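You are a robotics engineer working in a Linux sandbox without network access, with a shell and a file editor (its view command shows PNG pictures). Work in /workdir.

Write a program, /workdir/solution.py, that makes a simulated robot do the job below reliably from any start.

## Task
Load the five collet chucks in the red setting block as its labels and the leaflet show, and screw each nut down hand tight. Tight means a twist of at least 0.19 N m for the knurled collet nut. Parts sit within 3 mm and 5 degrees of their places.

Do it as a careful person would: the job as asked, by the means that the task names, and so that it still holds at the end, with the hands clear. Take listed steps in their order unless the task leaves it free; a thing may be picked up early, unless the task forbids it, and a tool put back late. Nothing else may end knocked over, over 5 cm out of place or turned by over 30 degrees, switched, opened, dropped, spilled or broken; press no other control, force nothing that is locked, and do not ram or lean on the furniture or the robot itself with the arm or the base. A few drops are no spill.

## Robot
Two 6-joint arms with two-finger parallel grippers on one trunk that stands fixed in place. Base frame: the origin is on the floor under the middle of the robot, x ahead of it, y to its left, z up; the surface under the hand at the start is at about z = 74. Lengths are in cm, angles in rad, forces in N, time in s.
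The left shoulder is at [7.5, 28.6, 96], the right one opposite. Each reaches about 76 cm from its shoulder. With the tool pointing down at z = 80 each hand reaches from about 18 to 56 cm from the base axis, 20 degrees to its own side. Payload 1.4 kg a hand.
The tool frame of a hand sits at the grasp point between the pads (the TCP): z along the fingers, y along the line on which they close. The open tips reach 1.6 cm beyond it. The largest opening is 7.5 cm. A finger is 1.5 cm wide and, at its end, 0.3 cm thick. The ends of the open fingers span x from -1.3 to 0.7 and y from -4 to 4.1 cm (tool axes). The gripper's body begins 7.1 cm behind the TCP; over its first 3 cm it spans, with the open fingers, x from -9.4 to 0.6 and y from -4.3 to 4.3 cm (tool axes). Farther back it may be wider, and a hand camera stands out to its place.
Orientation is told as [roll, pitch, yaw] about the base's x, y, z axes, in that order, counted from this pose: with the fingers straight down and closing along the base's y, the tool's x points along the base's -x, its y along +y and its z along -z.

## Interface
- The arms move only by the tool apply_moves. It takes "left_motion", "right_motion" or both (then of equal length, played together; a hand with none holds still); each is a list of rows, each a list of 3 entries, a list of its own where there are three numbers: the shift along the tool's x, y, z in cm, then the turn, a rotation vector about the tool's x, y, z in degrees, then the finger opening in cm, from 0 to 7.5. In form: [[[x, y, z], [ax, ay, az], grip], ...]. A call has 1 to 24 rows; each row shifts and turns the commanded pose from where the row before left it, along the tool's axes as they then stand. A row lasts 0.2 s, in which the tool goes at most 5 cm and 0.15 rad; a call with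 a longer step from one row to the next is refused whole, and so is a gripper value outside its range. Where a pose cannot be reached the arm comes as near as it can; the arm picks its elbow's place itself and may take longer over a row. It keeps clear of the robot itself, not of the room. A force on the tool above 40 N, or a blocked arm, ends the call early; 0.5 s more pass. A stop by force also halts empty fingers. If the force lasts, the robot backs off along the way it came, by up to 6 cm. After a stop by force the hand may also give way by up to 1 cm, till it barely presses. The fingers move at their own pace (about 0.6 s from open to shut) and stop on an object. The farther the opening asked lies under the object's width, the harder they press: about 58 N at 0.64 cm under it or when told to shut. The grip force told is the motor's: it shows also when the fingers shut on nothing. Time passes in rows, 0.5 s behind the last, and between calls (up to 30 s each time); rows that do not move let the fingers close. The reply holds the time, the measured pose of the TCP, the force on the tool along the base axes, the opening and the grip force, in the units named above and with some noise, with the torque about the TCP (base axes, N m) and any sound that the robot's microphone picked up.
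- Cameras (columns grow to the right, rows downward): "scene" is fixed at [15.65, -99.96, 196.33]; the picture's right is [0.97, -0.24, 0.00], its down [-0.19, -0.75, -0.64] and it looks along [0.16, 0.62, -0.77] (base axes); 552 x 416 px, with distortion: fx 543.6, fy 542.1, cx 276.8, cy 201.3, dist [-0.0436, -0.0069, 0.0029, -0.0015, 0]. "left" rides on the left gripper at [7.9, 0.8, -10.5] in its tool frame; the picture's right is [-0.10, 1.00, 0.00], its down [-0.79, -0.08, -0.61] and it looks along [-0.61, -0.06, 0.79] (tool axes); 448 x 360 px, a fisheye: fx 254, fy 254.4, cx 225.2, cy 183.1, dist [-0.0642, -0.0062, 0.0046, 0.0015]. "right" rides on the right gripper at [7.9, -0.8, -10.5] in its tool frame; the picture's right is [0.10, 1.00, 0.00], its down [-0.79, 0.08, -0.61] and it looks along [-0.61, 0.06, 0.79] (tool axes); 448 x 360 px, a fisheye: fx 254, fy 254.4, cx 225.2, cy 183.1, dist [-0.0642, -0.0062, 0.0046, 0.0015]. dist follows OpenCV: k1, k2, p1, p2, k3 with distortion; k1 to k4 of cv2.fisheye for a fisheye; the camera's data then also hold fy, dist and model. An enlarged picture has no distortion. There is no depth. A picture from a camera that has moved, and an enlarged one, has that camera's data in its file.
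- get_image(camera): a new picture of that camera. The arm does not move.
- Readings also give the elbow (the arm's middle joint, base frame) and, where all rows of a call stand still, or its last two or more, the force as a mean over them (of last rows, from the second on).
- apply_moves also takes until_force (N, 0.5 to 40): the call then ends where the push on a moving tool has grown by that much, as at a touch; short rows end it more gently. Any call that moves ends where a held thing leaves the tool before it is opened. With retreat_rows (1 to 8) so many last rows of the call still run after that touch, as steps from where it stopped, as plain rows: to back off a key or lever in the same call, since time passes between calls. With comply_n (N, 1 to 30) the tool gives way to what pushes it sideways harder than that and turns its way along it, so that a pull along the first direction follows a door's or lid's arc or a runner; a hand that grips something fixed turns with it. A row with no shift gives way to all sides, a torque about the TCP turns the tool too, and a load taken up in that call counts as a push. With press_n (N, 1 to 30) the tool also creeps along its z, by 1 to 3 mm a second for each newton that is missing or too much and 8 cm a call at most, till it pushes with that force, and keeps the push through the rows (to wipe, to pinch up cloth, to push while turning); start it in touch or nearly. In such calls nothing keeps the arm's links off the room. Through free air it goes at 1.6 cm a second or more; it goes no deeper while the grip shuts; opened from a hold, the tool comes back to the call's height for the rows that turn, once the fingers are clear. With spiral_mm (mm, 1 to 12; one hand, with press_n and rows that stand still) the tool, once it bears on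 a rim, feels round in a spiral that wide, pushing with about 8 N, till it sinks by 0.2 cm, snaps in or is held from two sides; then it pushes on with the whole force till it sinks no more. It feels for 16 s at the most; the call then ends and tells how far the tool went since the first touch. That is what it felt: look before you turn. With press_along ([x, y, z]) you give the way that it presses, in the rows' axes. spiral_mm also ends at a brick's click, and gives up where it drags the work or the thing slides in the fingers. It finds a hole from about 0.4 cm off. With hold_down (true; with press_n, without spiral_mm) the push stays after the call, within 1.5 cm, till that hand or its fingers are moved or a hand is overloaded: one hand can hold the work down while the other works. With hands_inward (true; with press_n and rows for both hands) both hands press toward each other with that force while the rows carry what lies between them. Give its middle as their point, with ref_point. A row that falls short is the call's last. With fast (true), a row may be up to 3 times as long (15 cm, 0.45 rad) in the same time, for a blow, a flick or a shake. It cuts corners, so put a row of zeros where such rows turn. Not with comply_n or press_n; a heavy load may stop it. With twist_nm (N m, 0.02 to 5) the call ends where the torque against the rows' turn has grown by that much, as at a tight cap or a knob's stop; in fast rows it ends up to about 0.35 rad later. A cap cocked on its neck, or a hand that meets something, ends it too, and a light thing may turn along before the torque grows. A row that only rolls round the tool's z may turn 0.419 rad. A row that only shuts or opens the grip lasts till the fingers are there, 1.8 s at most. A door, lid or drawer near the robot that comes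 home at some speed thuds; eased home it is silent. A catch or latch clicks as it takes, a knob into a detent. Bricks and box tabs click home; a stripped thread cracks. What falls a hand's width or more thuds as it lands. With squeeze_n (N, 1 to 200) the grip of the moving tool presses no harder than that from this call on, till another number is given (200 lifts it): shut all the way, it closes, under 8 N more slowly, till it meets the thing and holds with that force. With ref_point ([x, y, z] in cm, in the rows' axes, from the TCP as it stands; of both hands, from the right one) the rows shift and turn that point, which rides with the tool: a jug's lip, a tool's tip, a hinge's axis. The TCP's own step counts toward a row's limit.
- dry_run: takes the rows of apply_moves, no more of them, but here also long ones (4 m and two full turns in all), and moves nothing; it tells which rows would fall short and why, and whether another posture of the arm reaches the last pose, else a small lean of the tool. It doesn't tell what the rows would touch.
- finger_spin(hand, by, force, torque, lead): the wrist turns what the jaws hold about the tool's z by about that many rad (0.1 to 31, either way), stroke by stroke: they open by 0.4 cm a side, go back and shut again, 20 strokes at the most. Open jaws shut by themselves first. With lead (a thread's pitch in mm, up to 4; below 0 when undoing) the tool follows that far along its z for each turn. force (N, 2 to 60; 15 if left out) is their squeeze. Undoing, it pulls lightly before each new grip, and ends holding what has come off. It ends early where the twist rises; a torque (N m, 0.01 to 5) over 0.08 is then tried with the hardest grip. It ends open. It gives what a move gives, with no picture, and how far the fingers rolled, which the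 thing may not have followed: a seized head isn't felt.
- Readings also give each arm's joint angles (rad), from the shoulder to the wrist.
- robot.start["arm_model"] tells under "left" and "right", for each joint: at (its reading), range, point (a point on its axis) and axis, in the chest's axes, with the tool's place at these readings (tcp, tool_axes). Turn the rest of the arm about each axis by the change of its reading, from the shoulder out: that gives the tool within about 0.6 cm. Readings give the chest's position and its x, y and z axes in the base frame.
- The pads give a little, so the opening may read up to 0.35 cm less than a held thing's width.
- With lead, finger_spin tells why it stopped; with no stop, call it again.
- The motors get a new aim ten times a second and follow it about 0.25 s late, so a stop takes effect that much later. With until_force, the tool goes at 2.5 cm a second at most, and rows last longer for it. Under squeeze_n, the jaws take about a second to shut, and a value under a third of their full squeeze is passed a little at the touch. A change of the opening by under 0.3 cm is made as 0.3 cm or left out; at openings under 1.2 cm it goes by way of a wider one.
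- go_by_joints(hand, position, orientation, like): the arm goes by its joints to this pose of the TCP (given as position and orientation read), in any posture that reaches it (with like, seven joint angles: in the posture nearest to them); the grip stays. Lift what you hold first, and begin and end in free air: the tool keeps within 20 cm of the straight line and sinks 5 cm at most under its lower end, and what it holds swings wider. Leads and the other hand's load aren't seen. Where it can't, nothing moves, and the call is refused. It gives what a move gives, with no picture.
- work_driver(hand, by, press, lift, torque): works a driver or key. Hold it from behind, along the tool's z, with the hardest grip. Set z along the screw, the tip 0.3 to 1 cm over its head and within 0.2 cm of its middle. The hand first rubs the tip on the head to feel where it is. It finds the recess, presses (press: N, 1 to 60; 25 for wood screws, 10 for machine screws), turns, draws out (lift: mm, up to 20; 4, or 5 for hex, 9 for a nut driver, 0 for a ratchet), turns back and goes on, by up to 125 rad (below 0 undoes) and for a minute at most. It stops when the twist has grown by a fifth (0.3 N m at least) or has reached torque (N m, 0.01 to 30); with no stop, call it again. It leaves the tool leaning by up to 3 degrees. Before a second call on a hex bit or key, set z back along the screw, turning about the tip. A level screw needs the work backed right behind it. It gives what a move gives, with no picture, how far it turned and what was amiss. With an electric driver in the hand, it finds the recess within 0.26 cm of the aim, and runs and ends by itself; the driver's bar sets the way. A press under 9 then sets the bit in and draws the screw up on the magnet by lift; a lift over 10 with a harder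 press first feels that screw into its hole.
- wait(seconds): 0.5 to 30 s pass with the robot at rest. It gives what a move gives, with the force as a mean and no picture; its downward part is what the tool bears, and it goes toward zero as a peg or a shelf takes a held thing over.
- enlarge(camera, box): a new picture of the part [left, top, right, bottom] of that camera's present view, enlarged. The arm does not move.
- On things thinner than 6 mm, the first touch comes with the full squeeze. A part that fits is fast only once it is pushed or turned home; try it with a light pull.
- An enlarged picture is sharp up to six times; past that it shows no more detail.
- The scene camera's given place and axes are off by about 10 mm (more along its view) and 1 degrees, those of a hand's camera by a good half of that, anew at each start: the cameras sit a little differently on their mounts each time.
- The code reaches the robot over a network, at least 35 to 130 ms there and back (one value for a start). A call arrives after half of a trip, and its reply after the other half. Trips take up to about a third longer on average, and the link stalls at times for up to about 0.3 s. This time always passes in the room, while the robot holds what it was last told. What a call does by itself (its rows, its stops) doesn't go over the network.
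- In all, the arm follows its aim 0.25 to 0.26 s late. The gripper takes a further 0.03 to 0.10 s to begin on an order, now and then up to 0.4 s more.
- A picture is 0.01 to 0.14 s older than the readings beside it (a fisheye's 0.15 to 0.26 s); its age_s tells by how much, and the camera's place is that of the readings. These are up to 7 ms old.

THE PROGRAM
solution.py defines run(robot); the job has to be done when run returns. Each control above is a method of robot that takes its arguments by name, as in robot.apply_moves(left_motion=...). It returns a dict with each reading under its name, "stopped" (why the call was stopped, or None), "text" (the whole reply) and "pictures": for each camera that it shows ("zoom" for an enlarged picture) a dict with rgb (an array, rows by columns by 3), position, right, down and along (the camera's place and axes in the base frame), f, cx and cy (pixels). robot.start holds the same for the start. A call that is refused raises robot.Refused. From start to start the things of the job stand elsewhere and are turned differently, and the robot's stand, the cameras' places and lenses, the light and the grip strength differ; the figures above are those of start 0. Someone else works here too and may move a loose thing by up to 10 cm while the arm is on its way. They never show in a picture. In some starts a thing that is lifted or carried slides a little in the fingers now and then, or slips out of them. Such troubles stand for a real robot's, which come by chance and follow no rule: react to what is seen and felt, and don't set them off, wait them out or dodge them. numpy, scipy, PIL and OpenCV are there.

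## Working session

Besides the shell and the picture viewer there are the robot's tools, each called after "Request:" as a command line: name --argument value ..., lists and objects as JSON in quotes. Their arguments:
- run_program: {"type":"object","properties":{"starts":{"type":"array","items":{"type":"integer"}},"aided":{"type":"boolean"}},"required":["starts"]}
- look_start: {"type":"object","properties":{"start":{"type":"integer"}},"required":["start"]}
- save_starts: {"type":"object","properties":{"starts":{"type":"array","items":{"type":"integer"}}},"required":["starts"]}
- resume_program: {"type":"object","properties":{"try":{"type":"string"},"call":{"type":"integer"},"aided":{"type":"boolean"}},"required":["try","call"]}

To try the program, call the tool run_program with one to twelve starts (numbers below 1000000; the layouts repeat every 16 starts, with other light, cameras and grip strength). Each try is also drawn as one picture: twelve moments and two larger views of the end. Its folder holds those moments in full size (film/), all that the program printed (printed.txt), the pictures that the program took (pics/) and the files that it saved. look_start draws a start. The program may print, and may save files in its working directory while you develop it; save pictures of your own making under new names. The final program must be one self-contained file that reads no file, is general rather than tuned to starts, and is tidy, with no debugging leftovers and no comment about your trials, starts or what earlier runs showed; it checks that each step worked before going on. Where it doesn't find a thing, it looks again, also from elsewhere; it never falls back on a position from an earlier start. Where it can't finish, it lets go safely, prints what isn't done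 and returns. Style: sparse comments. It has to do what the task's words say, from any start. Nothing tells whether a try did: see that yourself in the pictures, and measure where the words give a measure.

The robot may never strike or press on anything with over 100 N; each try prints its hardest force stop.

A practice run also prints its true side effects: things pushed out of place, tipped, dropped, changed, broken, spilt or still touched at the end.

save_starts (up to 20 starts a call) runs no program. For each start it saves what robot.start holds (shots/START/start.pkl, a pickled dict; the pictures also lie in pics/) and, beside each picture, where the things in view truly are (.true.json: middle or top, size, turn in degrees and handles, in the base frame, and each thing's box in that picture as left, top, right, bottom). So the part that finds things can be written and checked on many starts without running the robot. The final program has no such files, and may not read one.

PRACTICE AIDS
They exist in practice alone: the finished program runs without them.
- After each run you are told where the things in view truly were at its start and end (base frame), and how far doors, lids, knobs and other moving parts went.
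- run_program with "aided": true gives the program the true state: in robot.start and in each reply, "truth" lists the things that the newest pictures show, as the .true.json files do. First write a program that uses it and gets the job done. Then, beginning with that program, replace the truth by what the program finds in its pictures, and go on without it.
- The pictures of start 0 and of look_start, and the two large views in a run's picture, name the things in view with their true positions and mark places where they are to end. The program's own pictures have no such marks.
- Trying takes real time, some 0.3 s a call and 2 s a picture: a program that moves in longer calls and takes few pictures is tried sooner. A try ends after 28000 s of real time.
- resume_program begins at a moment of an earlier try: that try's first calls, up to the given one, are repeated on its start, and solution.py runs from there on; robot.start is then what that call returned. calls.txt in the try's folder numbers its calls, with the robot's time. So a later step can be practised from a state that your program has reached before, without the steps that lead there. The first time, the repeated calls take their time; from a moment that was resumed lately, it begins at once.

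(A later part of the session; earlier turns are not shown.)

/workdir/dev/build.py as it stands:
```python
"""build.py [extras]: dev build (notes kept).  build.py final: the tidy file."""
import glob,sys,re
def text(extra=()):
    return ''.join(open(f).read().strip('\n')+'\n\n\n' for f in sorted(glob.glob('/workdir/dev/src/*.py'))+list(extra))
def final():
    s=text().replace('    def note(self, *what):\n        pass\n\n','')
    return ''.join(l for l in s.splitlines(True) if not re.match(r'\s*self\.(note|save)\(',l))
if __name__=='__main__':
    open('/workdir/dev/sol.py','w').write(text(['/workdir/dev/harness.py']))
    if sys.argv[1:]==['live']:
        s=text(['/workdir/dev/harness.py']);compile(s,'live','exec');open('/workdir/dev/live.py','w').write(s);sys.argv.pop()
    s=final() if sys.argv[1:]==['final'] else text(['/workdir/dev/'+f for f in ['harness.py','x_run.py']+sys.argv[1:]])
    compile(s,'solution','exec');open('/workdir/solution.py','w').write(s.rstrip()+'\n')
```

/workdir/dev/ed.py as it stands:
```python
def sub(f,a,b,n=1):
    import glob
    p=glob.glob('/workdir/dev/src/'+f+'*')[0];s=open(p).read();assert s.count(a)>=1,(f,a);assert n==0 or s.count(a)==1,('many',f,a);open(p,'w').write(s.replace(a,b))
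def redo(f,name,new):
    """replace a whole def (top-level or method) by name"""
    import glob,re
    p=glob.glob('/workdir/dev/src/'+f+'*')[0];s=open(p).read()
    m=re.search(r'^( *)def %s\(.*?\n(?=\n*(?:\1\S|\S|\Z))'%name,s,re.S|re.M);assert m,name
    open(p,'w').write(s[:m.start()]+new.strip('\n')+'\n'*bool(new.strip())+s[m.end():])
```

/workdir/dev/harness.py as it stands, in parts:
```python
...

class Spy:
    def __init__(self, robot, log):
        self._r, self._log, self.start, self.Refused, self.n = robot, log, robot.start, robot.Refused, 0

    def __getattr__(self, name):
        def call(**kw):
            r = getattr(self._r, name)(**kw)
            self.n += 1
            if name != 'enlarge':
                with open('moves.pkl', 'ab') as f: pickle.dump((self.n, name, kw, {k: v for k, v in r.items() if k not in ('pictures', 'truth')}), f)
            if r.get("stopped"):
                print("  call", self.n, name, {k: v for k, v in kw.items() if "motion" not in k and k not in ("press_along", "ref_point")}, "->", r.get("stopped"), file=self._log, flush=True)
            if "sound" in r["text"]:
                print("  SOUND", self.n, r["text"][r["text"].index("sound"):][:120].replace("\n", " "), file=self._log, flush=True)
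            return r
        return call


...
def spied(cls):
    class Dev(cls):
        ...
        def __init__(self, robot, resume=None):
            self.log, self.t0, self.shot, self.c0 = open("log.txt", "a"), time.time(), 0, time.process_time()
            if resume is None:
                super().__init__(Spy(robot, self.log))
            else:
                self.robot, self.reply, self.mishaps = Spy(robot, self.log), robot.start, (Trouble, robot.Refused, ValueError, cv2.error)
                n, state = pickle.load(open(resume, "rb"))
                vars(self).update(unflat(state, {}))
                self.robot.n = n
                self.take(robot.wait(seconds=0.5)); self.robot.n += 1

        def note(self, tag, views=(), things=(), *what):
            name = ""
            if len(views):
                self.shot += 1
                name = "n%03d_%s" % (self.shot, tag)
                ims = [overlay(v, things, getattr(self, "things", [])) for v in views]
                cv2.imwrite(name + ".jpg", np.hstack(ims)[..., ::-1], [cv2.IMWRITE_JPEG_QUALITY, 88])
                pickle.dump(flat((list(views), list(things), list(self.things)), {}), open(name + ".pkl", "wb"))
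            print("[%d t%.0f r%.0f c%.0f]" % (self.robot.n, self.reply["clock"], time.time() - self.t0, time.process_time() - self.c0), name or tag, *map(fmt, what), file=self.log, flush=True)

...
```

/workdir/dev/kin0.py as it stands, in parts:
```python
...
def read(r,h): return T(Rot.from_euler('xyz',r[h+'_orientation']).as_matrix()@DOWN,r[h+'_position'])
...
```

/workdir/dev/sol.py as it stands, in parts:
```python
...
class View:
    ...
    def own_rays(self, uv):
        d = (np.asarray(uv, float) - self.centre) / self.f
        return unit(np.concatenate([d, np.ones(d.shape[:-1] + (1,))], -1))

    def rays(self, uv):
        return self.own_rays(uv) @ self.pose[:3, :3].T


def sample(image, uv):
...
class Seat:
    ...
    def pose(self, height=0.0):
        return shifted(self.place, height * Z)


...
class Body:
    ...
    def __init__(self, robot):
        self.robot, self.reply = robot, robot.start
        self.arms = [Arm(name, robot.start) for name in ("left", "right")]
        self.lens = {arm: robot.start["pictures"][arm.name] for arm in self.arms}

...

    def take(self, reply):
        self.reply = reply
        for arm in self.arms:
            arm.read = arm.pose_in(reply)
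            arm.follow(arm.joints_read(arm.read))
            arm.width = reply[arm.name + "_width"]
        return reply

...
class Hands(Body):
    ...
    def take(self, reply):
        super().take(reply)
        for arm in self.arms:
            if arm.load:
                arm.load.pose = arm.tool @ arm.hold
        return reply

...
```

```bash
cd /workdir/dev; cat src/22_shape.py src/26_hand.py src/44_route.py src/35_fit.py | cut -c1-170
```

```text
# ---------------------------------------------------------------- shapes

CUBE = np.array(list(itertools.product((-1, 1), repeat=3)))


def box_distance(p, box):
    x, y, z = np.moveaxis(abs(p - box[:3]) - box[3:], -1, 0)
    return np.sqrt(np.maximum(x, 0) ** 2 + np.maximum(y, 0) ** 2 + np.maximum(z, 0) ** 2) + np.minimum(np.maximum(np.maximum(x, y), z), 0)


def span(x, y, z):
    ends = np.array([(-a, a) if np.isscalar(a) else a for a in (x, y, z)], float)
    return np.r_[ends.mean(1), np.ptp(ends, axis=1) / 2]


def loop(corners):
    return list(zip(corners, corners[1:] + corners[:1]))


def rectangle(x, y, z, middle=(0, 0), trim=0.0):
    sides = np.array(loop([(middle[0] + i * x, middle[1] + j * y, z) for i, j in ((1, 1), (-1, 1), (-1, -1), (1, -1))]))
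    inward = trim * unit(sides[:, 1] - sides[:, 0])
    return list(sides + np.stack([inward, -inward], 1))


class Shape:
    """A solid made of an outline of (z, r) turned about z, and boxes; rims (z, r, x, y) and lines show as edges."""
    CELL, PAD = 0.04, 4.0

    def __init__(self, outline=(), boxes=(), rims=(), lines=(), flanks=None):
        self.outline, self.boxes = np.array(outline, float).reshape(-1, 2), list(boxes)
        self.rims = np.array([(tuple(rim) + (0, 0))[:4] for rim in rims], float).reshape(-1, 4)
        self.lines = np.array(lines, float).reshape(-1, 2, 3)
        pairs = np.stack([self.outline[:-1], self.outline[1:]], 1)
        self.flanks = pairs[pairs[:, 1, 0] - pairs[:, 0, 0] > 0.3] if flanks is None else np.array(flanks, float)
        hull = list(self.boxes)
        if len(self.outline):
            self.length, self.radius = self.outline.max(0)
            hull.append(span(self.radius, self.radius, (0, self.length)))
            cells = np.zeros((int((self.radius + self.PAD) / self.CELL), int((self.length + 2 * self.PAD) / self.CELL)), np.uint8)
            corners = np.vstack([self.outline, self.outline[[-1, 0]] * [1, 0]]) + [self.PAD, 0]
            cv2.fillPoly(cells, [np.int32(np.round(corners / self.CELL))], 1)
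            self.table = self.CELL * (ndimage.distance_transform_edt(1 - cells) - ndimage.distance_transform_edt(cells) + cells)
        hull = np.array(hull)
        self.hull = span(*np.stack([(hull[:, :3] - hull[:, 3:]).min(0), (hull[:, :3] + hull[:, 3:]).max(0)], 1))

    def distance(self, p):
        d = [box_distance(p, box) for box in self.boxes]
        if len(self.outline):
            at = np.stack([norm(p[..., :2]), p[..., 2] + self.PAD], -1) / self.CELL
            cell = np.clip(np.rint(at), 0, np.array(self.table.shape) - 1).astype(int)
            d.append(self.table[cell[..., 0], cell[..., 1]] + self.CELL * np.maximum(norm(at - cell) - 1, 0))
        return np.min(d, axis=0)

    def edges(self, eye, spacing):
        """Points on the edges that an eye at this place sees, and the edges' directions there."""
        lines, points, ways = list(self.lines), [], []
        for (z0, r0), (z1, r1) in self.flanks:
            cosine = (r0 + (r1 - r0) / (z1 - z0) * (eye[2] - z0)) / (norm(eye[:2]) + 1e-9)
            for side in (-1, 1) if abs(cosine) < 0.8 else ():
                out = about(Z, heading(eye) + side * np.arccos(cosine))[:, 0]
                lines.append((r0 * out + z0 * Z, r1 * out + z1 * Z))
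        for a, b in lines:
            count = int(norm(b - a) / spacing) + 1
            points.append(a + (np.arange(count)[:, None] + 0.5) / count * (b - a))
            ways.append(np.tile(unit(b - a), (count, 1)))
        for z, r, x, y in self.rims:
            rot = about(Z, np.linspace(0, 2 * np.pi, int(2 * np.pi * r / spacing) + 4, endpoint=False))
            points.append(rot[..., 0] * r + [x, y, z])
            ways.append(rot[..., 1])
        points, ways = np.vstack(points), np.vstack(ways)
        sight = unit(eye - points)
        steps = np.array([0.0, 0.12, 0.25, 0.45, 0.7, 1.1, 1.6, 2.3, 3.2, 4.5, 6.0])
        depth = self.distance(points[:, None] + steps[:, None] * sight[:, None])
        seen = (depth[:, 0] < 0.12) & (depth[:, 1:].min(1) > np.minimum(depth[:, 0], 0) - 0.03)
        seen &= norm(np.cross(ways, sight)) > 0.3
        return points[seen], ways[seen]


@dataclass(eq=False)
class Thing:
    kind: str
    shape: Shape
    pose: np.ndarray
    size: int = 0
    rating: float = 0.0
    origin: object = None

    @property
    def axis(self):
        return self.pose[:3, 2]

    @property
    def middle(self):
        return self.point(*self.shape.hull[:3])

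    @property
    def corners(self):
        hull = self.shape.hull
        return carry(self.pose, hull[:3] + hull[3:] * CUBE)

    @property
    def bounds(self):
        middle, half = self.middle, abs(self.pose[:3, :3]) @ self.shape.hull[3:]
        return middle - half, middle + half

    @property
    def foot(self):
        return self.pose[:3, 3]

    @property
    def upright(self):
        return self.axis[2] > 0.9

    def point(self, x, y, z):
        return self.pose[:3, :3] @ [x, y, z] + self.pose[:3, 3]

    def at(self, pose):
        return Thing(self.kind, self.shape, pose, self.size)

    def distance(self, points):
        return self.shape.distance((points - self.pose[:3, 3]) @ self.pose[:3, :3])

    def edges(self, eye, spacing):
        points, ways = self.shape.edges((eye - self.pose[:3, 3]) @ self.pose[:3, :3], spacing)
        return carry(self.pose, points), ways @ self.pose[:3, :3].T


def hidden(points, eye, blockers):
    """Which points an eye cannot see for the things in between."""
    out = np.zeros(len(points), bool)
    for thing in blockers:
        start, end = carry(inverse(thing.pose), points), carry(inverse(thing.pose), [eye])
        hull, run = thing.shape.hull, end - start + 1e-9
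        cross = (np.stack([hull[:3] - hull[3:], hull[:3] + hull[3:]])[:, None] - start) / run
        near, far = np.maximum(cross.min(0).max(1), 0.15 / norm(run)), np.minimum(cross.max(0).min(1), 1)
        todo = np.nonzero(~out & (near < far))[0]
        for _ in range(14):
            if not len(todo):
                break
            room = thing.shape.distance(start[todo] + near[todo, None] * run[todo])
            out[todo[room < 0.02]] = True
            near[todo] += np.maximum(room, 0.12) / norm(run[todo])
            todo = todo[(room >= 0.02) & (near[todo] < far[todo])]
    return out


# ---------------------------------------------------------------- the robot's own shape

FINGER_ROWS = [(1.45, -0.5, 0.3), (0.8, -1.0, 0.48), (0, -1.75, 0.65), (-1, -2.7, 0.9), (-2, -3.6, 1.25),
               (-3, -4.4, 1.65), (-4.1, -5.8, 2.1), (-5.7, -9.2, 2.4)]
FINGER_BALLS = np.array([(x, t / 2, z, t / 2 + 0.05 * (1.45 - z)) for z, back, t in FINGER_ROWS
                         for x in np.linspace(back + t / 2, 0.65 - t / 2, int((0.65 - back - t) / max(0.6, t)) + 2)])
BODY_BALLS = np.array([(x, y, -8.4, 2.0) for x in np.linspace(-8.3, -0.5, 4) for y in (-3.2, -1.1, 1.1, 3.2)]
                      + [(-4.4, 0, z, 3.7) for z in (-11.5, -14.5, -17.5)]
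                      + [(x, 0, -12.6, 1.3) for x in (0.5, 2.5, 4.5, 6.5)] + [(8.5, y, -12, 2.1) for y in (-0.7, 0.7)])
HAND_BALLS = np.vstack([FINGER_BALLS, FINGER_BALLS * [1, -1, 1, 1], BODY_BALLS])
OPENING = np.outer(np.repeat([0.5, -0.5, 0], [len(FINGER_BALLS), len(FINGER_BALLS), len(BODY_BALLS)]), [0, 1, 0, 0])
FINGERS = {side: Shape(boxes=[span((back - 0.4, 0.75), sorted((-0.05 * side, (t + 0.15) * side)), (z - 0.3 - t / 2, z + 0.1 + t / 3))
                              for z, back, t in FINGER_ROWS] + [span((-9.4, 0.6), sorted((-4 * side, 2.5 * side)), (-9.5, -6.3))])
           for side in (-1, 1)}
HAND = Shape(boxes=[span((-9.4, 0.6), 4.4, (-9.5, -7.1)), span((-7.3, -1.5), 2.9, (-20, -9.5)),
                    span((7, 10), 2, (-13.5, -10.3)), span((-2, 8), 0.6, (-13.2, -12))])
LINKS = [Shape(boxes=[span(x, 3.4, (-3.4, length + 3.4))]) for x, length in ((3.4, UPPER), ((-8, 3.4), FORE), ((-10.5, 3.4), WRIST))]
TRUNK = Thing("trunk", Shape(boxes=[span((-8, 16.2), 44.3, (79.8, 86)), span((-12, -1), 5, (86, 190))]
                             + [span((1, 11), (y - 5, y + 5), (86, 100)) for y in (-30, 30)]), frame())


def hand_balls(width):
    """Balls (x, y, z, r) that make up a hand, in the tool's frame."""
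    return HAND_BALLS + np.multiply.outer(width, OPENING)


def part_balls(part, hold):
    """Balls that make up a part, which has this pose in the tool's frame."""
    z, r = part.shape.outline.T
    heights = np.linspace(0.5, part.shape.length - 0.5, int(part.shape.length / 0.8) + 1)
    return np.c_[carry(hold, np.outer(heights, Z)), [r[abs(z - h) < abs(z - h).min() + 0.9].max() for h in heights]]


def arm_balls(arm, q, balls):
    """Middles and radii of the balls of a whole arm, with these riding on its tool."""
    p, axes, tool = arm.chain(q)
    _, shoulder, elbow, wrist, hand, _ = np.moveaxis(p, -2, 0)
    tube = (turn(axes[..., 2, :] * BEND) @ unit(wrist - elbow)[..., None])[..., 0]
    links = [elbow + t * (shoulder - elbow) for t in (0, 0.15, 0.3)] + [wrist - d * tube for d in range(0, 25, 4)]
    links += [hand + t * (wrist - hand) + d * axes[..., 4, :] for t in (0, 0.6) for d in (0, 4, 7.5)]
    radii = np.pad(balls[..., 3], [(0, 0)] * (balls.ndim - 2) + [(0, len(links))], constant_values=4.4)
    return np.concatenate([carry(tool, balls[..., :3]), np.stack(links, -2)], -2), radii


def finger_things(tool, width):
    return [Thing("finger", FINGERS[side], tool @ frame(pos=side * width / 2 * Y)) for side in (-1, 1)]


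def arm_things(arm, q=None):
    """An arm as things that are in the way of the other one."""
    p, axes, tool = arm.chain(arm.true_joints() if q is None else q)
    ways, side = unit(np.diff(p[1:5], axis=0)), axes[1]
    links = [Thing("link", shape, frame(np.stack([np.cross(side, way), side, way], 1), at)) for shape, at, way in zip(LINKS, p[1:], ways)]
    return finger_things(tool, arm.width) + [Thing("hand", HAND, tool)] + links


def clearance(points, radii, things, most, floor=BENCH):
    """The least gap, up to some most, between each set of balls and the bench or these things."""
    flat, radii = points.reshape(-1, 3), np.broadcast_to(radii, points.shape[:-1]).ravel()
    if not len(flat):
        return np.zeros(points.shape[:-2])
    room, reach = np.minimum(flat[:, 2] - radii - floor, most), radii + most
    low, high = np.ascontiguousarray(flat.T) - reach, np.ascontiguousarray(flat.T) + reach
    first, last = low.min(1), high.max(1)
    for thing in things:
        a, b = thing.bounds
        if (a < last).all() and (b > first).all():
            near = np.nonzero((low[2] < b[2]) & (high[1] > a[1]) & (low[1] < b[1]) & (high[0] > a[0]) & (low[0] < b[0]))[0]
            near = near[box_distance((flat[near] - thing.pose[:3, 3]) @ thing.pose[:3, :3], thing.shape.hull) < radii[near] + np.maximum(room[near], 0)]
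            if len(near):
                room[near] = np.minimum(room[near], thing.distance(flat[near]) - radii[near])
    return room.reshape(points.shape[:-1]).min(-1)


# ---------------------------------------------------------------- free ways and good views

RNG = np.random.default_rng(0)
NEVER = 99.0


def row_lengths(a, b):
    cosine = (np.einsum("...ij,...ij", a[..., :3, :3], b[..., :3, :3]) - 1) / 2
    return np.maximum(norm(a[..., :3, 3] - b[..., :3, 3]) / 4.6, np.arccos(np.clip(cosine, -1, 1)) / 0.138)


def route(arm, goal, balls, things, margin=2.5):
    """Joint angles on a free way to the goal, and a safe speed at each; None if there is no such way."""
    ends = np.array([arm.true_joints(), goal])
    tools = arm.forward(ends)
    steps = [(3, 0), (6, 0), (10, 0), (16, 0), (0, 4), (4, 4), (8, 6), (14, 8), (6, 12)]
    rise = np.array([0, -1, 0.2, 0.6, 0, 0])
    mixed = ends[0] + np.clip(RNG.random((70, 1)) + RNG.normal(0, 0.25, (70, 6)), 0, 1) * (ends[1] - ends[0])
    mixed[30:, 1:4] += RNG.random((40, 1)) ** 0.5 * ([-0.6, 1.7, 1.0] - mixed[30:, 1:4])
    straight = shifted(blend(*tools, 5)[:-1], np.multiply.outer([0, 5, 11], Z)[:, None])
    nearby = shifted(tools, RNG.normal([0, 0, 4], 4, (10, 2, 3)))
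    nodes = np.vstack([arm.inverse(shifted(tools, up * Z - back * tools[:, :3, 2]))[0] for up, back in steps]
                      + [arm.inverse(poses.reshape(-1, 4, 4))[0] for poses in (straight, nearby)]
                      + [ends + by * rise for by in (0.15, 0.3, 0.5, 0.8)]
                      + [mixed + 0.7 * RNG.random((70, 1)) * rise + RNG.normal(0, 0.2, (70, 6))])
    nodes = np.vstack([ends, nodes[arm.room(nodes) > 0.02]])
    at_ends, least_room = clearance(*arm_balls(arm, ends, balls), things, margin), min(arm.room(ends).min(), 0) - 0.01

    def spare(q):
        away = 4 * row_lengths(arm.forward(q)[:, None], tools)
        free = clearance(*arm_balls(arm, q, balls), things, 4.0)
        return free - np.minimum((at_ends - 0.2 + 0.2 * away).min(1), margin), free

    nodes = nodes[spare(nodes)[0] >= 0]
    thirds = arm.forward(nodes[:, None] + np.linspace(0, 1, 4)[:, None, None, None] * (nodes - nodes[:, None]))
    length = row_lengths(thirds[:-1], thirds[1:]).sum(0)
    cost, known = length + 1.5, {}
    for _ in range(250):
        far, before = dijkstra(cost, indices=0, return_predecessors=True)
        if far[1] > 900:
            return None
        path = [1]
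        while path[0]:
            path.insert(0, before[path[0]])
        for i, j in zip(path, path[1:]):
            if (i, j) not in known:
                q = np.linspace(nodes[i], nodes[j], int(4 * length[i, j]) + 3)[1:]
                over, free = spare(q)
                if over.min() < 0 or arm.room(q).min() < least_room:
                    cost[i, j] = cost[j, i] = 1000
                    break
                known[i, j] = q, free
        else:
            q, free = (np.concatenate(column) for column in zip(*(known[edge] for edge in zip(path, path[1:]))))
            return q, np.clip(0.15 + ndimage.minimum_filter1d(free, 5) / 5, 0.3, 0.95)
    return None


def vantage(arm, spots, things, blockers, unlike=(), steep=0.6, far=20.0):
    """Sets of joint angles from which an arm's camera sees these spots well, and from another side than some given eyes."""
    target, count = np.mean(spots, axis=0), 2500
    ways = unit(RNG.normal(size=(count, 3)))
    ways[:, 2] = abs(ways[:, 2])
    seen = unit(np.c_[RNG.uniform(-0.3, 0.3, count), RNG.uniform(-0.55, -0.25, count), np.ones(count)])
    own, world = across(seen), across(-ways) @ turn(ways * RNG.uniform(-np.pi, np.pi, (count, 1)))
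    rot = np.swapaxes(np.concatenate([world, -ways[:, None]], 1), 1, 2) @ np.concatenate([own, seen[:, None]], 1)
    q = arm.inverse(frame(rot, target + ways * RNG.uniform(far * 0.85, far + 22, (count, 1))) @ inverse(arm.mount))[0]
    q = np.vstack([arm.true_joints(), q[arm.room(q) > 0.1]])
    tools = arm.forward(q)
    eyes = tools @ arm.mount
    sight = eyes[:, :3, 3] - target
    cost = ((norm(sight) - far) / 14) ** 2 + 2 * (np.arcsin(unit(sight)[:, 2]) - steep) ** 2 + 0.2 * norm(q - q[0])
    for eye in unlike:
        cost += 2.5 * (unit(sight) @ unit(eye - target)) ** 4
    x, y, z = carry(inverse(eyes[0]), [target])[0]
    cost[0] += -0.5 if abs(x) < 0.55 * z and -0.65 * z < y < -0.15 * z else NEVER
    order = np.argsort(cost)
    order = order[clearance(*arm_balls(arm, q[order], hand_balls(arm.width)), things, 2.1) > 2.0]
    rated = []
    for i in order[:40]:
        if len(rated) < 3 or cost[i] < sorted(rated)[2][0]:
            rated.append((cost[i] + 6 * hidden(np.asarray(spots), eyes[i, :3, 3], blockers + finger_things(tools[i], arm.width)).mean(), i))
    return [q[i] for total, i in sorted(rated)[:4] if total < NEVER / 2]


# ---------------------------------------------------------------- fitting shapes to pictures

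def leeway(shift, tilt=0.0, spin=0.0, axes=np.eye(3)):
    """Columns of likely shifts and turns: one standard deviation along and about each of these axes."""
    turns = np.r_[np.broadcast_to(tilt, 2), spin]
    return np.kron(np.eye(2), axes) * np.r_[np.broadcast_to(shift, 3), turns]


def moved(pose, step, centre):
    return shifted(swung(pose, turn(step[3:]), centre), step[:3])


def toned(view, step):
    shrink = max(step, 1.0)
    image = np.float32(255 * (np.arange(256) / 255) ** 0.6)[view.rgb]
    return cv2.GaussianBlur(image, (0, 0), 0.45 * shrink + 0.25)


class Probes:
    """A thing's edge points in one picture, and how they move with its pose."""

    def __init__(self, thing, view, centre, blockers, count):
        self.view, self.scale = view, view.f / max((centre - view.eye) @ view.pose[:3, 2], 5)
        extent = min(4 * thing.shape.hull[3:].sum(), 900 / self.scale)
        points, ways = thing.edges(view.eye, max(2.5 * extent / count, 2.5 / self.scale))
        keep = view.inside(view.project(points), 4) & ((points - view.eye) @ view.pose[:3, 2] > 3)
        keep[keep] = ~hidden(points[keep], view.eye, [b for b in blockers + view.fingers if b is not thing])
        self.points, self.uv = points[keep], view.project(points[keep])
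        self.along = unit(view.project(self.points + 0.01 * ways[keep]) - self.uv)
        self.normal = self.along[:, ::-1] * [-1, 1]
        rate = np.stack([view.project(self.points + 0.01 * a) - self.uv for a in np.eye(3)], -1) / 0.01
        self.rate = np.concatenate([rate, -rate @ skew(self.points - centre)], -1)

    def strength(self, steps, blur):
        """Mean contrast across the edges, for each of many changes of the pose."""
        image = toned(self.view, blur * self.scale)
        gx, gy = (cv2.Sobel(image, -1, *d) * max(blur * self.scale, 1.5) / 4 for d in ((1, 0), (0, 1)))
        ones = np.ones(3, np.float32)
        tensor = np.dstack([(gx * gx) @ ones, (gx * gy) @ ones, (gy * gy) @ ones])
        xx, xy, yy = np.moveaxis(sample(tensor, self.uv + np.moveaxis(self.rate @ steps.T, -1, 0)), -1, 0)
        nx, ny = np.float32(self.normal.T)
        square = np.maximum(nx * nx * xx + 2 * nx * ny * xy + ny * ny * yy, 0)
        contrast = np.maximum(np.sqrt(square) - 1.5 * np.sqrt(abs(xx + yy - square)), 0)
        return (contrast / (contrast + 14)).sum(1)

    def peaks(self, reach):
        """Offsets (pixels) and weights of the edges found across each point."""
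        step = max(reach * self.scale / 12, 0.7)
        half = max(int(reach * self.scale / step), 3) + 2
        grid = (np.arange(-half, half + 1)[:, None, None] * self.normal[:, None, None]
                + np.array([-1.4, 0, 1.4])[:, None] * self.along[:, None, None])
        colour = sample(toned(self.view, step), self.uv[:, None, None] + step * grid).mean(2)
        slope = norm(colour[:, 2:] - colour[:, :-2])
        before, here, after = slope[:, :-2], slope[:, 1:-1], slope[:, 2:]
        offsets = np.arange(2 - half, half - 1) + np.clip(0.5 * (after - before) / (2 * here - before - after + 1e-6), -1, 1)
        sharp = np.maximum(here - 0.6 * ndimage.uniform_filter1d(slope, 9)[:, 1:-1] - 0.6, 0)
        weights = ((here > before) & (here >= after)) * sharp / (sharp + 5)
        best = np.argsort(-weights, axis=1)[:, :4]
        return step * np.take_along_axis(offsets, best, 1), np.take_along_axis(weights, best, 1), step


def fit(thing, views, free, reach=0.5, slack=0.0, blockers=(), centre=None, count=220):
    """Moves a thing, as far as free allows, until its edges meet those in the pictures.

    With slack, each camera may shift by about that much too. Gives the share of the edges that were met.
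    """
    blockers, free = list(blockers), free[:, norm(free.T) > 0]
    local = carry(inverse(thing.pose), [thing.middle if centre is None else centre])[0]
    k = free.shape[1]
    state, met = np.zeros(k + 2 * len(views)), 0.0

    def shift(step):
        state[:] += step
        thing.pose = moved(thing.pose, free @ step[:k], thing.point(*local))
        for view, by in zip(views, step[k:].reshape(-1, 2)):
            view.pose = shifted(view.pose, -slack * view.pose[:3, :2] @ by)

    def probes():
        return [Probes(thing, view, thing.point(*local), blockers, count) for view in views]

    if reach > 0.35 and k:
        seen = [p for p in probes() if len(p.uv)]
        tries = np.random.default_rng(0).normal(size=(700, k))
        best = np.zeros(k)
        for wide, blur in ((1.0, reach / 5), (0.3, reach / 9)):
            options = best + wide * np.vstack([np.zeros(k), tries[:int(700 * wide)]])
            score = sum(p.strength(options @ free.T, blur) for p in seen) / (sum(len(p.uv) for p in seen) + 1)
            best = options[np.argmax(score - 0.004 * (options ** 2).sum(1))]
        shift(np.r_[best, np.zeros(2 * len(views))])
    for near in [r for r in (0.45, 0.22) if r < 1.5 * reach] + [0.1]:
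        rows, found, weights, fine = [], [], [], []
        for i, p in enumerate(probes()):
            if len(p.uv):
                offsets, strong, step = p.peaks(near)
                row = np.zeros((len(p.uv), len(state)))
                row[:, :k] = np.einsum("ni,nij->nj", p.normal, p.rate) @ free / p.scale
                row[:, k + 2 * i:k + 2 * i + 2] = p.normal * slack
                rows.append(row), found.append(offsets / p.scale), weights.append(strong)
                fine.append(np.full((len(row), 1), max(0.8 * step / p.scale, 0.018)))
        if not rows:
            return 0.0
        rows, found, weights, fine = map(np.vstack, (rows, found, weights, fine))
        step = np.zeros(len(state))
        for wide in near * np.geomspace(0.5, 0.08, 9):
            sigma = np.maximum(wide, fine)
            likely = weights * np.exp(-0.5 * ((found - (rows @ step)[:, None]) / sigma) ** 2)
            share = likely / (likely.sum(1, keepdims=True) + 0.12) / (3 * sigma ** 2)
            step = np.linalg.solve((rows * share.sum(1)[:, None]).T @ rows + np.eye(len(state)),
                                   rows.T @ (share * found).sum(1) - state)
        met = np.minimum(likely.max(1) / 0.35, 1).sum() / max(len(rows), 25)
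        shift(step)
    return float(met)


def align(thing, views, blockers):
    """Shifts each camera till its picture shows a known thing in its place; gives the least share of the edges met."""
    grid, shares = np.stack(np.meshgrid(*[np.linspace(-0.9, 0.9, 41)] * 2), -1), []
    for view in views:
        start, probes, trials = view.pose, Probes(thing, view, thing.middle, blockers, 220), []
        shifts = grid.reshape(-1, 2) @ start[:3, :2].T
        score = probes.strength(np.c_[-shifts, 0 * shifts], 0.04) / (len(probes.uv) + 1) - 0.1 * norm(shifts) ** 2
        peaks = np.where(score == ndimage.maximum_filter(score.reshape(grid.shape[:2]), 5).ravel(), score, -1)
        for by, reach, handicap in [(0, 0.45, 0)] + [(by, 0.1, 0.05) for by in shifts[np.argsort(-peaks)[:2]]]:
            view.pose = shifted(start, by)
            met = fit(thing, [view], leeway(0), reach, 0.25, blockers)
            trials.append((met - handicap - 0.3 * norm(view.eye - start[:3, 3]) ** 2, met, view.pose))
        _, met, view.pose = max(trials, key=lambda trial: trial[0])
        shares.append(met)
    return min(shares)
```

```bash
cd /workdir/dev; cat > q10.py <<'E'
from ed import *
sub('50','        self.robot, self.reply = robot, robot.start\n','        self.robot = robot\n')
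sub('50','''    def take(self, reply):
        self.reply = reply
''','''    def take(self, reply):
''')
sub('20','''
    def rays(self, uv):
        return self.own_rays(uv) @ self.pose[:3, :3].T
''','')
s=open('harness.py').read()
s=s.replace('''            if resume is None:
''','''            self.reply = robot.start
            if resume is None:
''').replace('''        def note(self, tag''','''        def take(self, reply):
            self.reply = reply
            return super().take(reply)

        def note(self, tag''').replace('''class Spy:''','''View.rays = lambda self, uv: self.own_rays(uv) @ self.pose[:3, :3].T


class Spy:''')
open('harness.py','w').write(s)
E
python3 q10.py; python3 build.py final; python3 unused.py; python3 build.py; cat par.sh; cat mock.py | head -80
```

```text
const _
2548 lines; longest 152 over140 9
['# Straight edges of the bench and the fixtures look like thin parts.', '# Heights at which a part may sit on its holder, each with its likely tilt and a handicap.', '# The bench swings a drooping chuck back to how it was taken.']
['print("While clearing the hands:", trouble)', 'print("Stopped:", trouble)', 'print("Not done: " + (", ".join(undone) or "the whole job") if undone or not self.stations else "All five chucks are loaded and tight.")']
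#!/bin/bash
# par.sh script.py : runs on layouts 16..31 in two processes
timeout 550 python3 $1 16 17 18 19 20 21 22 23 > /tmp/p1.txt 2>&1 &
timeout 550 python3 $1 24 25 26 27 28 29 30 31 > /tmp/p2.txt 2>&1; wait; cat /tmp/p1.txt /tmp/p2.txt
"""Kinematic stand-in: no physics, no pictures. usage: mock.py S...  (runs /workdir/solution.py on stored worlds)"""
import sys,os,pickle,types,importlib.util,time
os.environ['OMP_NUM_THREADS']=os.environ['OPENBLAS_NUM_THREADS']='1'
import numpy as np
def loadsol(path='/workdir/solution.py'):
    spec=importlib.util.spec_from_file_location('solution',path);m=importlib.util.module_from_spec(spec);sys.modules['solution']=m;spec.loader.exec_module(m);del sys.modules['solution'];return m
class Refused(Exception):pass
class Mock:
    Refused=Refused
    def __init__(s,m):
        s.m=m;s.start=pickle.load(open('/workdir/shots/0/start.pkl','rb'));arms=[m.Arm(h,s.start) for h in('left','right')]
        s.pose={a.name:a.read.copy() for a in arms};s.w={a.name:a.width for a in arms};s.t=0;s.job=None
        s.mount={a.name:a.given_mount for a in arms};s.twisted=0;s.pics=0;s.tight=set()
    def reply(s,stopped=None):
        r=dict(clock=s.t,stopped=stopped,text='clock')
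        for h,p in s.pose.items():
            a=[a for a in s.job.arms if a.name==h][0]
            if a.weight:
                q=a.inverse(a.root@s.m.inverse(a.given_root)@p)[0];p=a.given_root@s.m.inverse(a.root)@a.forward(q+s.m.YIELD*a.weight*a.leverage(q))
            r[h+'_position']=p[:3,3].tolist();r[h+'_orientation']=s.m.Rotation.from_matrix(p[:3,:3]@s.m.DOWN).as_euler('xyz').tolist();r[h+'_width']=s.w[h]
            r[h+'_ft_force']=[0,0,0];r[h+'_torque']=[0,0,0];r[h+'_grasp_force']=0
        s.last=r;return r
    def wait(s,seconds):s.t+=seconds;return s.reply()
    def apply_moves(s,**k):
        stopped=None
        for h in s.pose:
            rows=k.get(h+'_motion')
            if rows is None:continue
            if not 1<=len(rows)<=24:raise Refused('rows')
            for d,a,g in rows:
                roll=np.hypot(*a[:2])<1e-6
                if np.linalg.norm(d)>5 or np.linalg.norm(a)>np.degrees(.419 if roll else .15) or not 0<=g<=7.5:raise Refused(f'row {d} {a} {g}')
                if k.get('twist_nm')==.35 and any('nut' in t.parts for t in s.job.stations):
                    s.twisted+=np.radians(np.linalg.norm(a))
                    if s.twisted>25:stopped='the torque grew';break
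                s.pose[h]=s.pose[h]@s.m.nudge(np.r_[d,np.radians(a)])
            if g>0:s.w[h]=g
            elif len(rows)==1 and 'squeeze_n' in k:
                arm=[a for a in s.job.arms if a.name==h][0];p=arm.tool[:3,3];s.t+=1
                t=min((t for t in s.job.things if len(t.shape.outline)),key=lambda t:s.m.norm(s.m.carry(t.pose,np.outer(np.linspace(.2,.95,12)*t.shape.length,s.m.Z))-p).min()+(.4 if t.kind=='cutter' else 0)-.8*(t.kind=='nut'))
                s.w[h]=min([g[1] for g in s.m.grip_places(t.kind,t.shape)],key=lambda w:abs(w+s.m.SPARE-s.w[h]))-.135
            n=len(rows)
        s.t+=.2*n+.6;return s.reply(stopped)
    def enlarge(s,camera,box):
        s.t+=.15;r=s.reply();a=[a for a in s.job.arms if a.name==camera][0];c=a.pose_in(r)@s.mount[camera];s.pics+=1
        r['pictures']={'zoom':dict(rgb=np.full((448,448,3),128,np.uint8),f=250,cx=224,cy=224,position=c[:3,3],right=c[:3,0],down=c[:3,1],along=c[:3,2])};return r
def play(s):
    m=loadsol();r=Mock(m);m.fit=lambda *a,**k:.8;m.align=lambda *a:.8;m.ring_agrees=lambda *a:True
    os.makedirs(f'/tmp/m/{s}',exist_ok=True);os.chdir(f'/tmp/m/{s}');os.system('rm -f *')
    class J(m.spied(m.Job)):
        def note(self,tag,views=(),things=(),*w): super().note(tag,(),(),*w)
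        def save(self,tag=''):
            if self.robot.n<150: super().save(tag)
        def locate(self,part,seat):
            h=super().locate(part,seat)
            if part.kind=='nut' and r.twisted>25:r.twisted=0;h=-m.NUT_TRAVEL;part.pose=seat.pose(h)
            if part.kind=='chuck' and part not in r.tight:r.tight.add(part);h=.85
            return h
        def sweep(self): pass
    j=r.job=J(r);j.things=m.unflat(pickle.load(open(f'/workdir/keep/world{s}.pkl','rb')),{});j.bench=np.load(f'/workdir/keep/bench{s}.npy')
    j.stations=[m.Station(j.things[0],p,z) for p,z in zip(m.POCKETS,m.SIZES)]
    from util import truth
    T=truth(s);off=np.r_[j.things[2].foot[:2]-[u for u in T if 'purple' in u['name']][0]['centre'][:2],0]
    for u in T:
        if u['name']=='collet chuck' and min(m.norm(t.middle-off-u['centre']) for t in j.things)>2:
            j.things.append(m.new_part('chuck',0,m.lying(m.CHUCK,u['centre']+off,np.radians(u.get('turn',0)),np.radians(90-u['tilt']))))
    t0=time.process_time();j.work();L=open('log.txt').read()
    print(s,'sim %.0f calls %d pics %d cpu %.0f moves %d trouble %d'%(r.t,j.robot.n,r.pics,time.process_time()-t0,L.count('MOVE'),L.count('TROUBLE')),set(l.split('TROUBLE')[1] for l in L.splitlines() if 'TROUBLE' in l),flush=True)
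if __name__=='__main__':
    for s in sys.argv[1:]:play(int(s))
```

```bash
cd /workdir/dev; cp -r src ../keep/src_ctx13a; ./par.sh mock.py; ls STOP; df -h /workdir | tail -1; du -sh ../runs
```

```text
All five chucks are loaded and tight.
16 sim 1855 calls 1019 pics 216 cpu 23 moves 21 trouble 0 set()
All five chucks are loaded and tight.
17 sim 1946 calls 1077 pics 224 cpu 26 moves 24 trouble 0 set()
All five chucks are loaded and tight.
18 sim 1944 calls 1095 pics 218 cpu 24 moves 22 trouble 0 set()
All five chucks are loaded and tight.
19 sim 1937 calls 1069 pics 221 cpu 27 moves 23 trouble 0 set()
All five chucks are loaded and tight.
20 sim 1988 calls 1123 pics 224 cpu 24 moves 23 trouble 0 set()
All five chucks are loaded and tight.
21 sim 1996 calls 1129 pics 225 cpu 25 moves 24 trouble 0 set()
All five chucks are loaded and tight.
22 sim 1965 calls 1105 pics 222 cpu 23 moves 23 trouble 0 set()
All five chucks are loaded and tight.
23 sim 1961 calls 1103 pics 222 cpu 22 moves 23 trouble 0 set()
Stopped: a nut is not to be found
Not done: nut for 9 mm
24 sim 1800 calls 1033 pics 207 cpu 22 moves 22 trouble 3 {' a nut is not to be found'}
All five chucks are loaded and tight.
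25 sim 2006 calls 1137 pics 230 cpu 28 moves 25 trouble 0 set()
All five chucks are loaded and tight.
26 sim 1948 calls 1046 pics 224 cpu 32 moves 24 trouble 0 set()
All five chucks are loaded and tight.
27 sim 1921 calls 1038 pics 233 cpu 28 moves 25 trouble 0 set()
All five chucks are loaded and tight.
28 sim 2013 calls 1140 pics 217 cpu 22 moves 22 trouble 0 set()
All five chucks are loaded and tight.
29 sim 1813 calls 988 pics 217 cpu 23 moves 21 trouble 0 set()
All five chucks are loaded and tight.
30 sim 1855 calls 1040 pics 210 cpu 22 moves 20 trouble 0 set()
All five chucks are loaded and tight.
31 sim 1941 calls 1080 pics 214 cpu 21 moves 21 trouble 0 set()
/dev/vda        252G   33G   49G  40% /
30G	../runs
ls: cannot access 'STOP': No such file or directory
```

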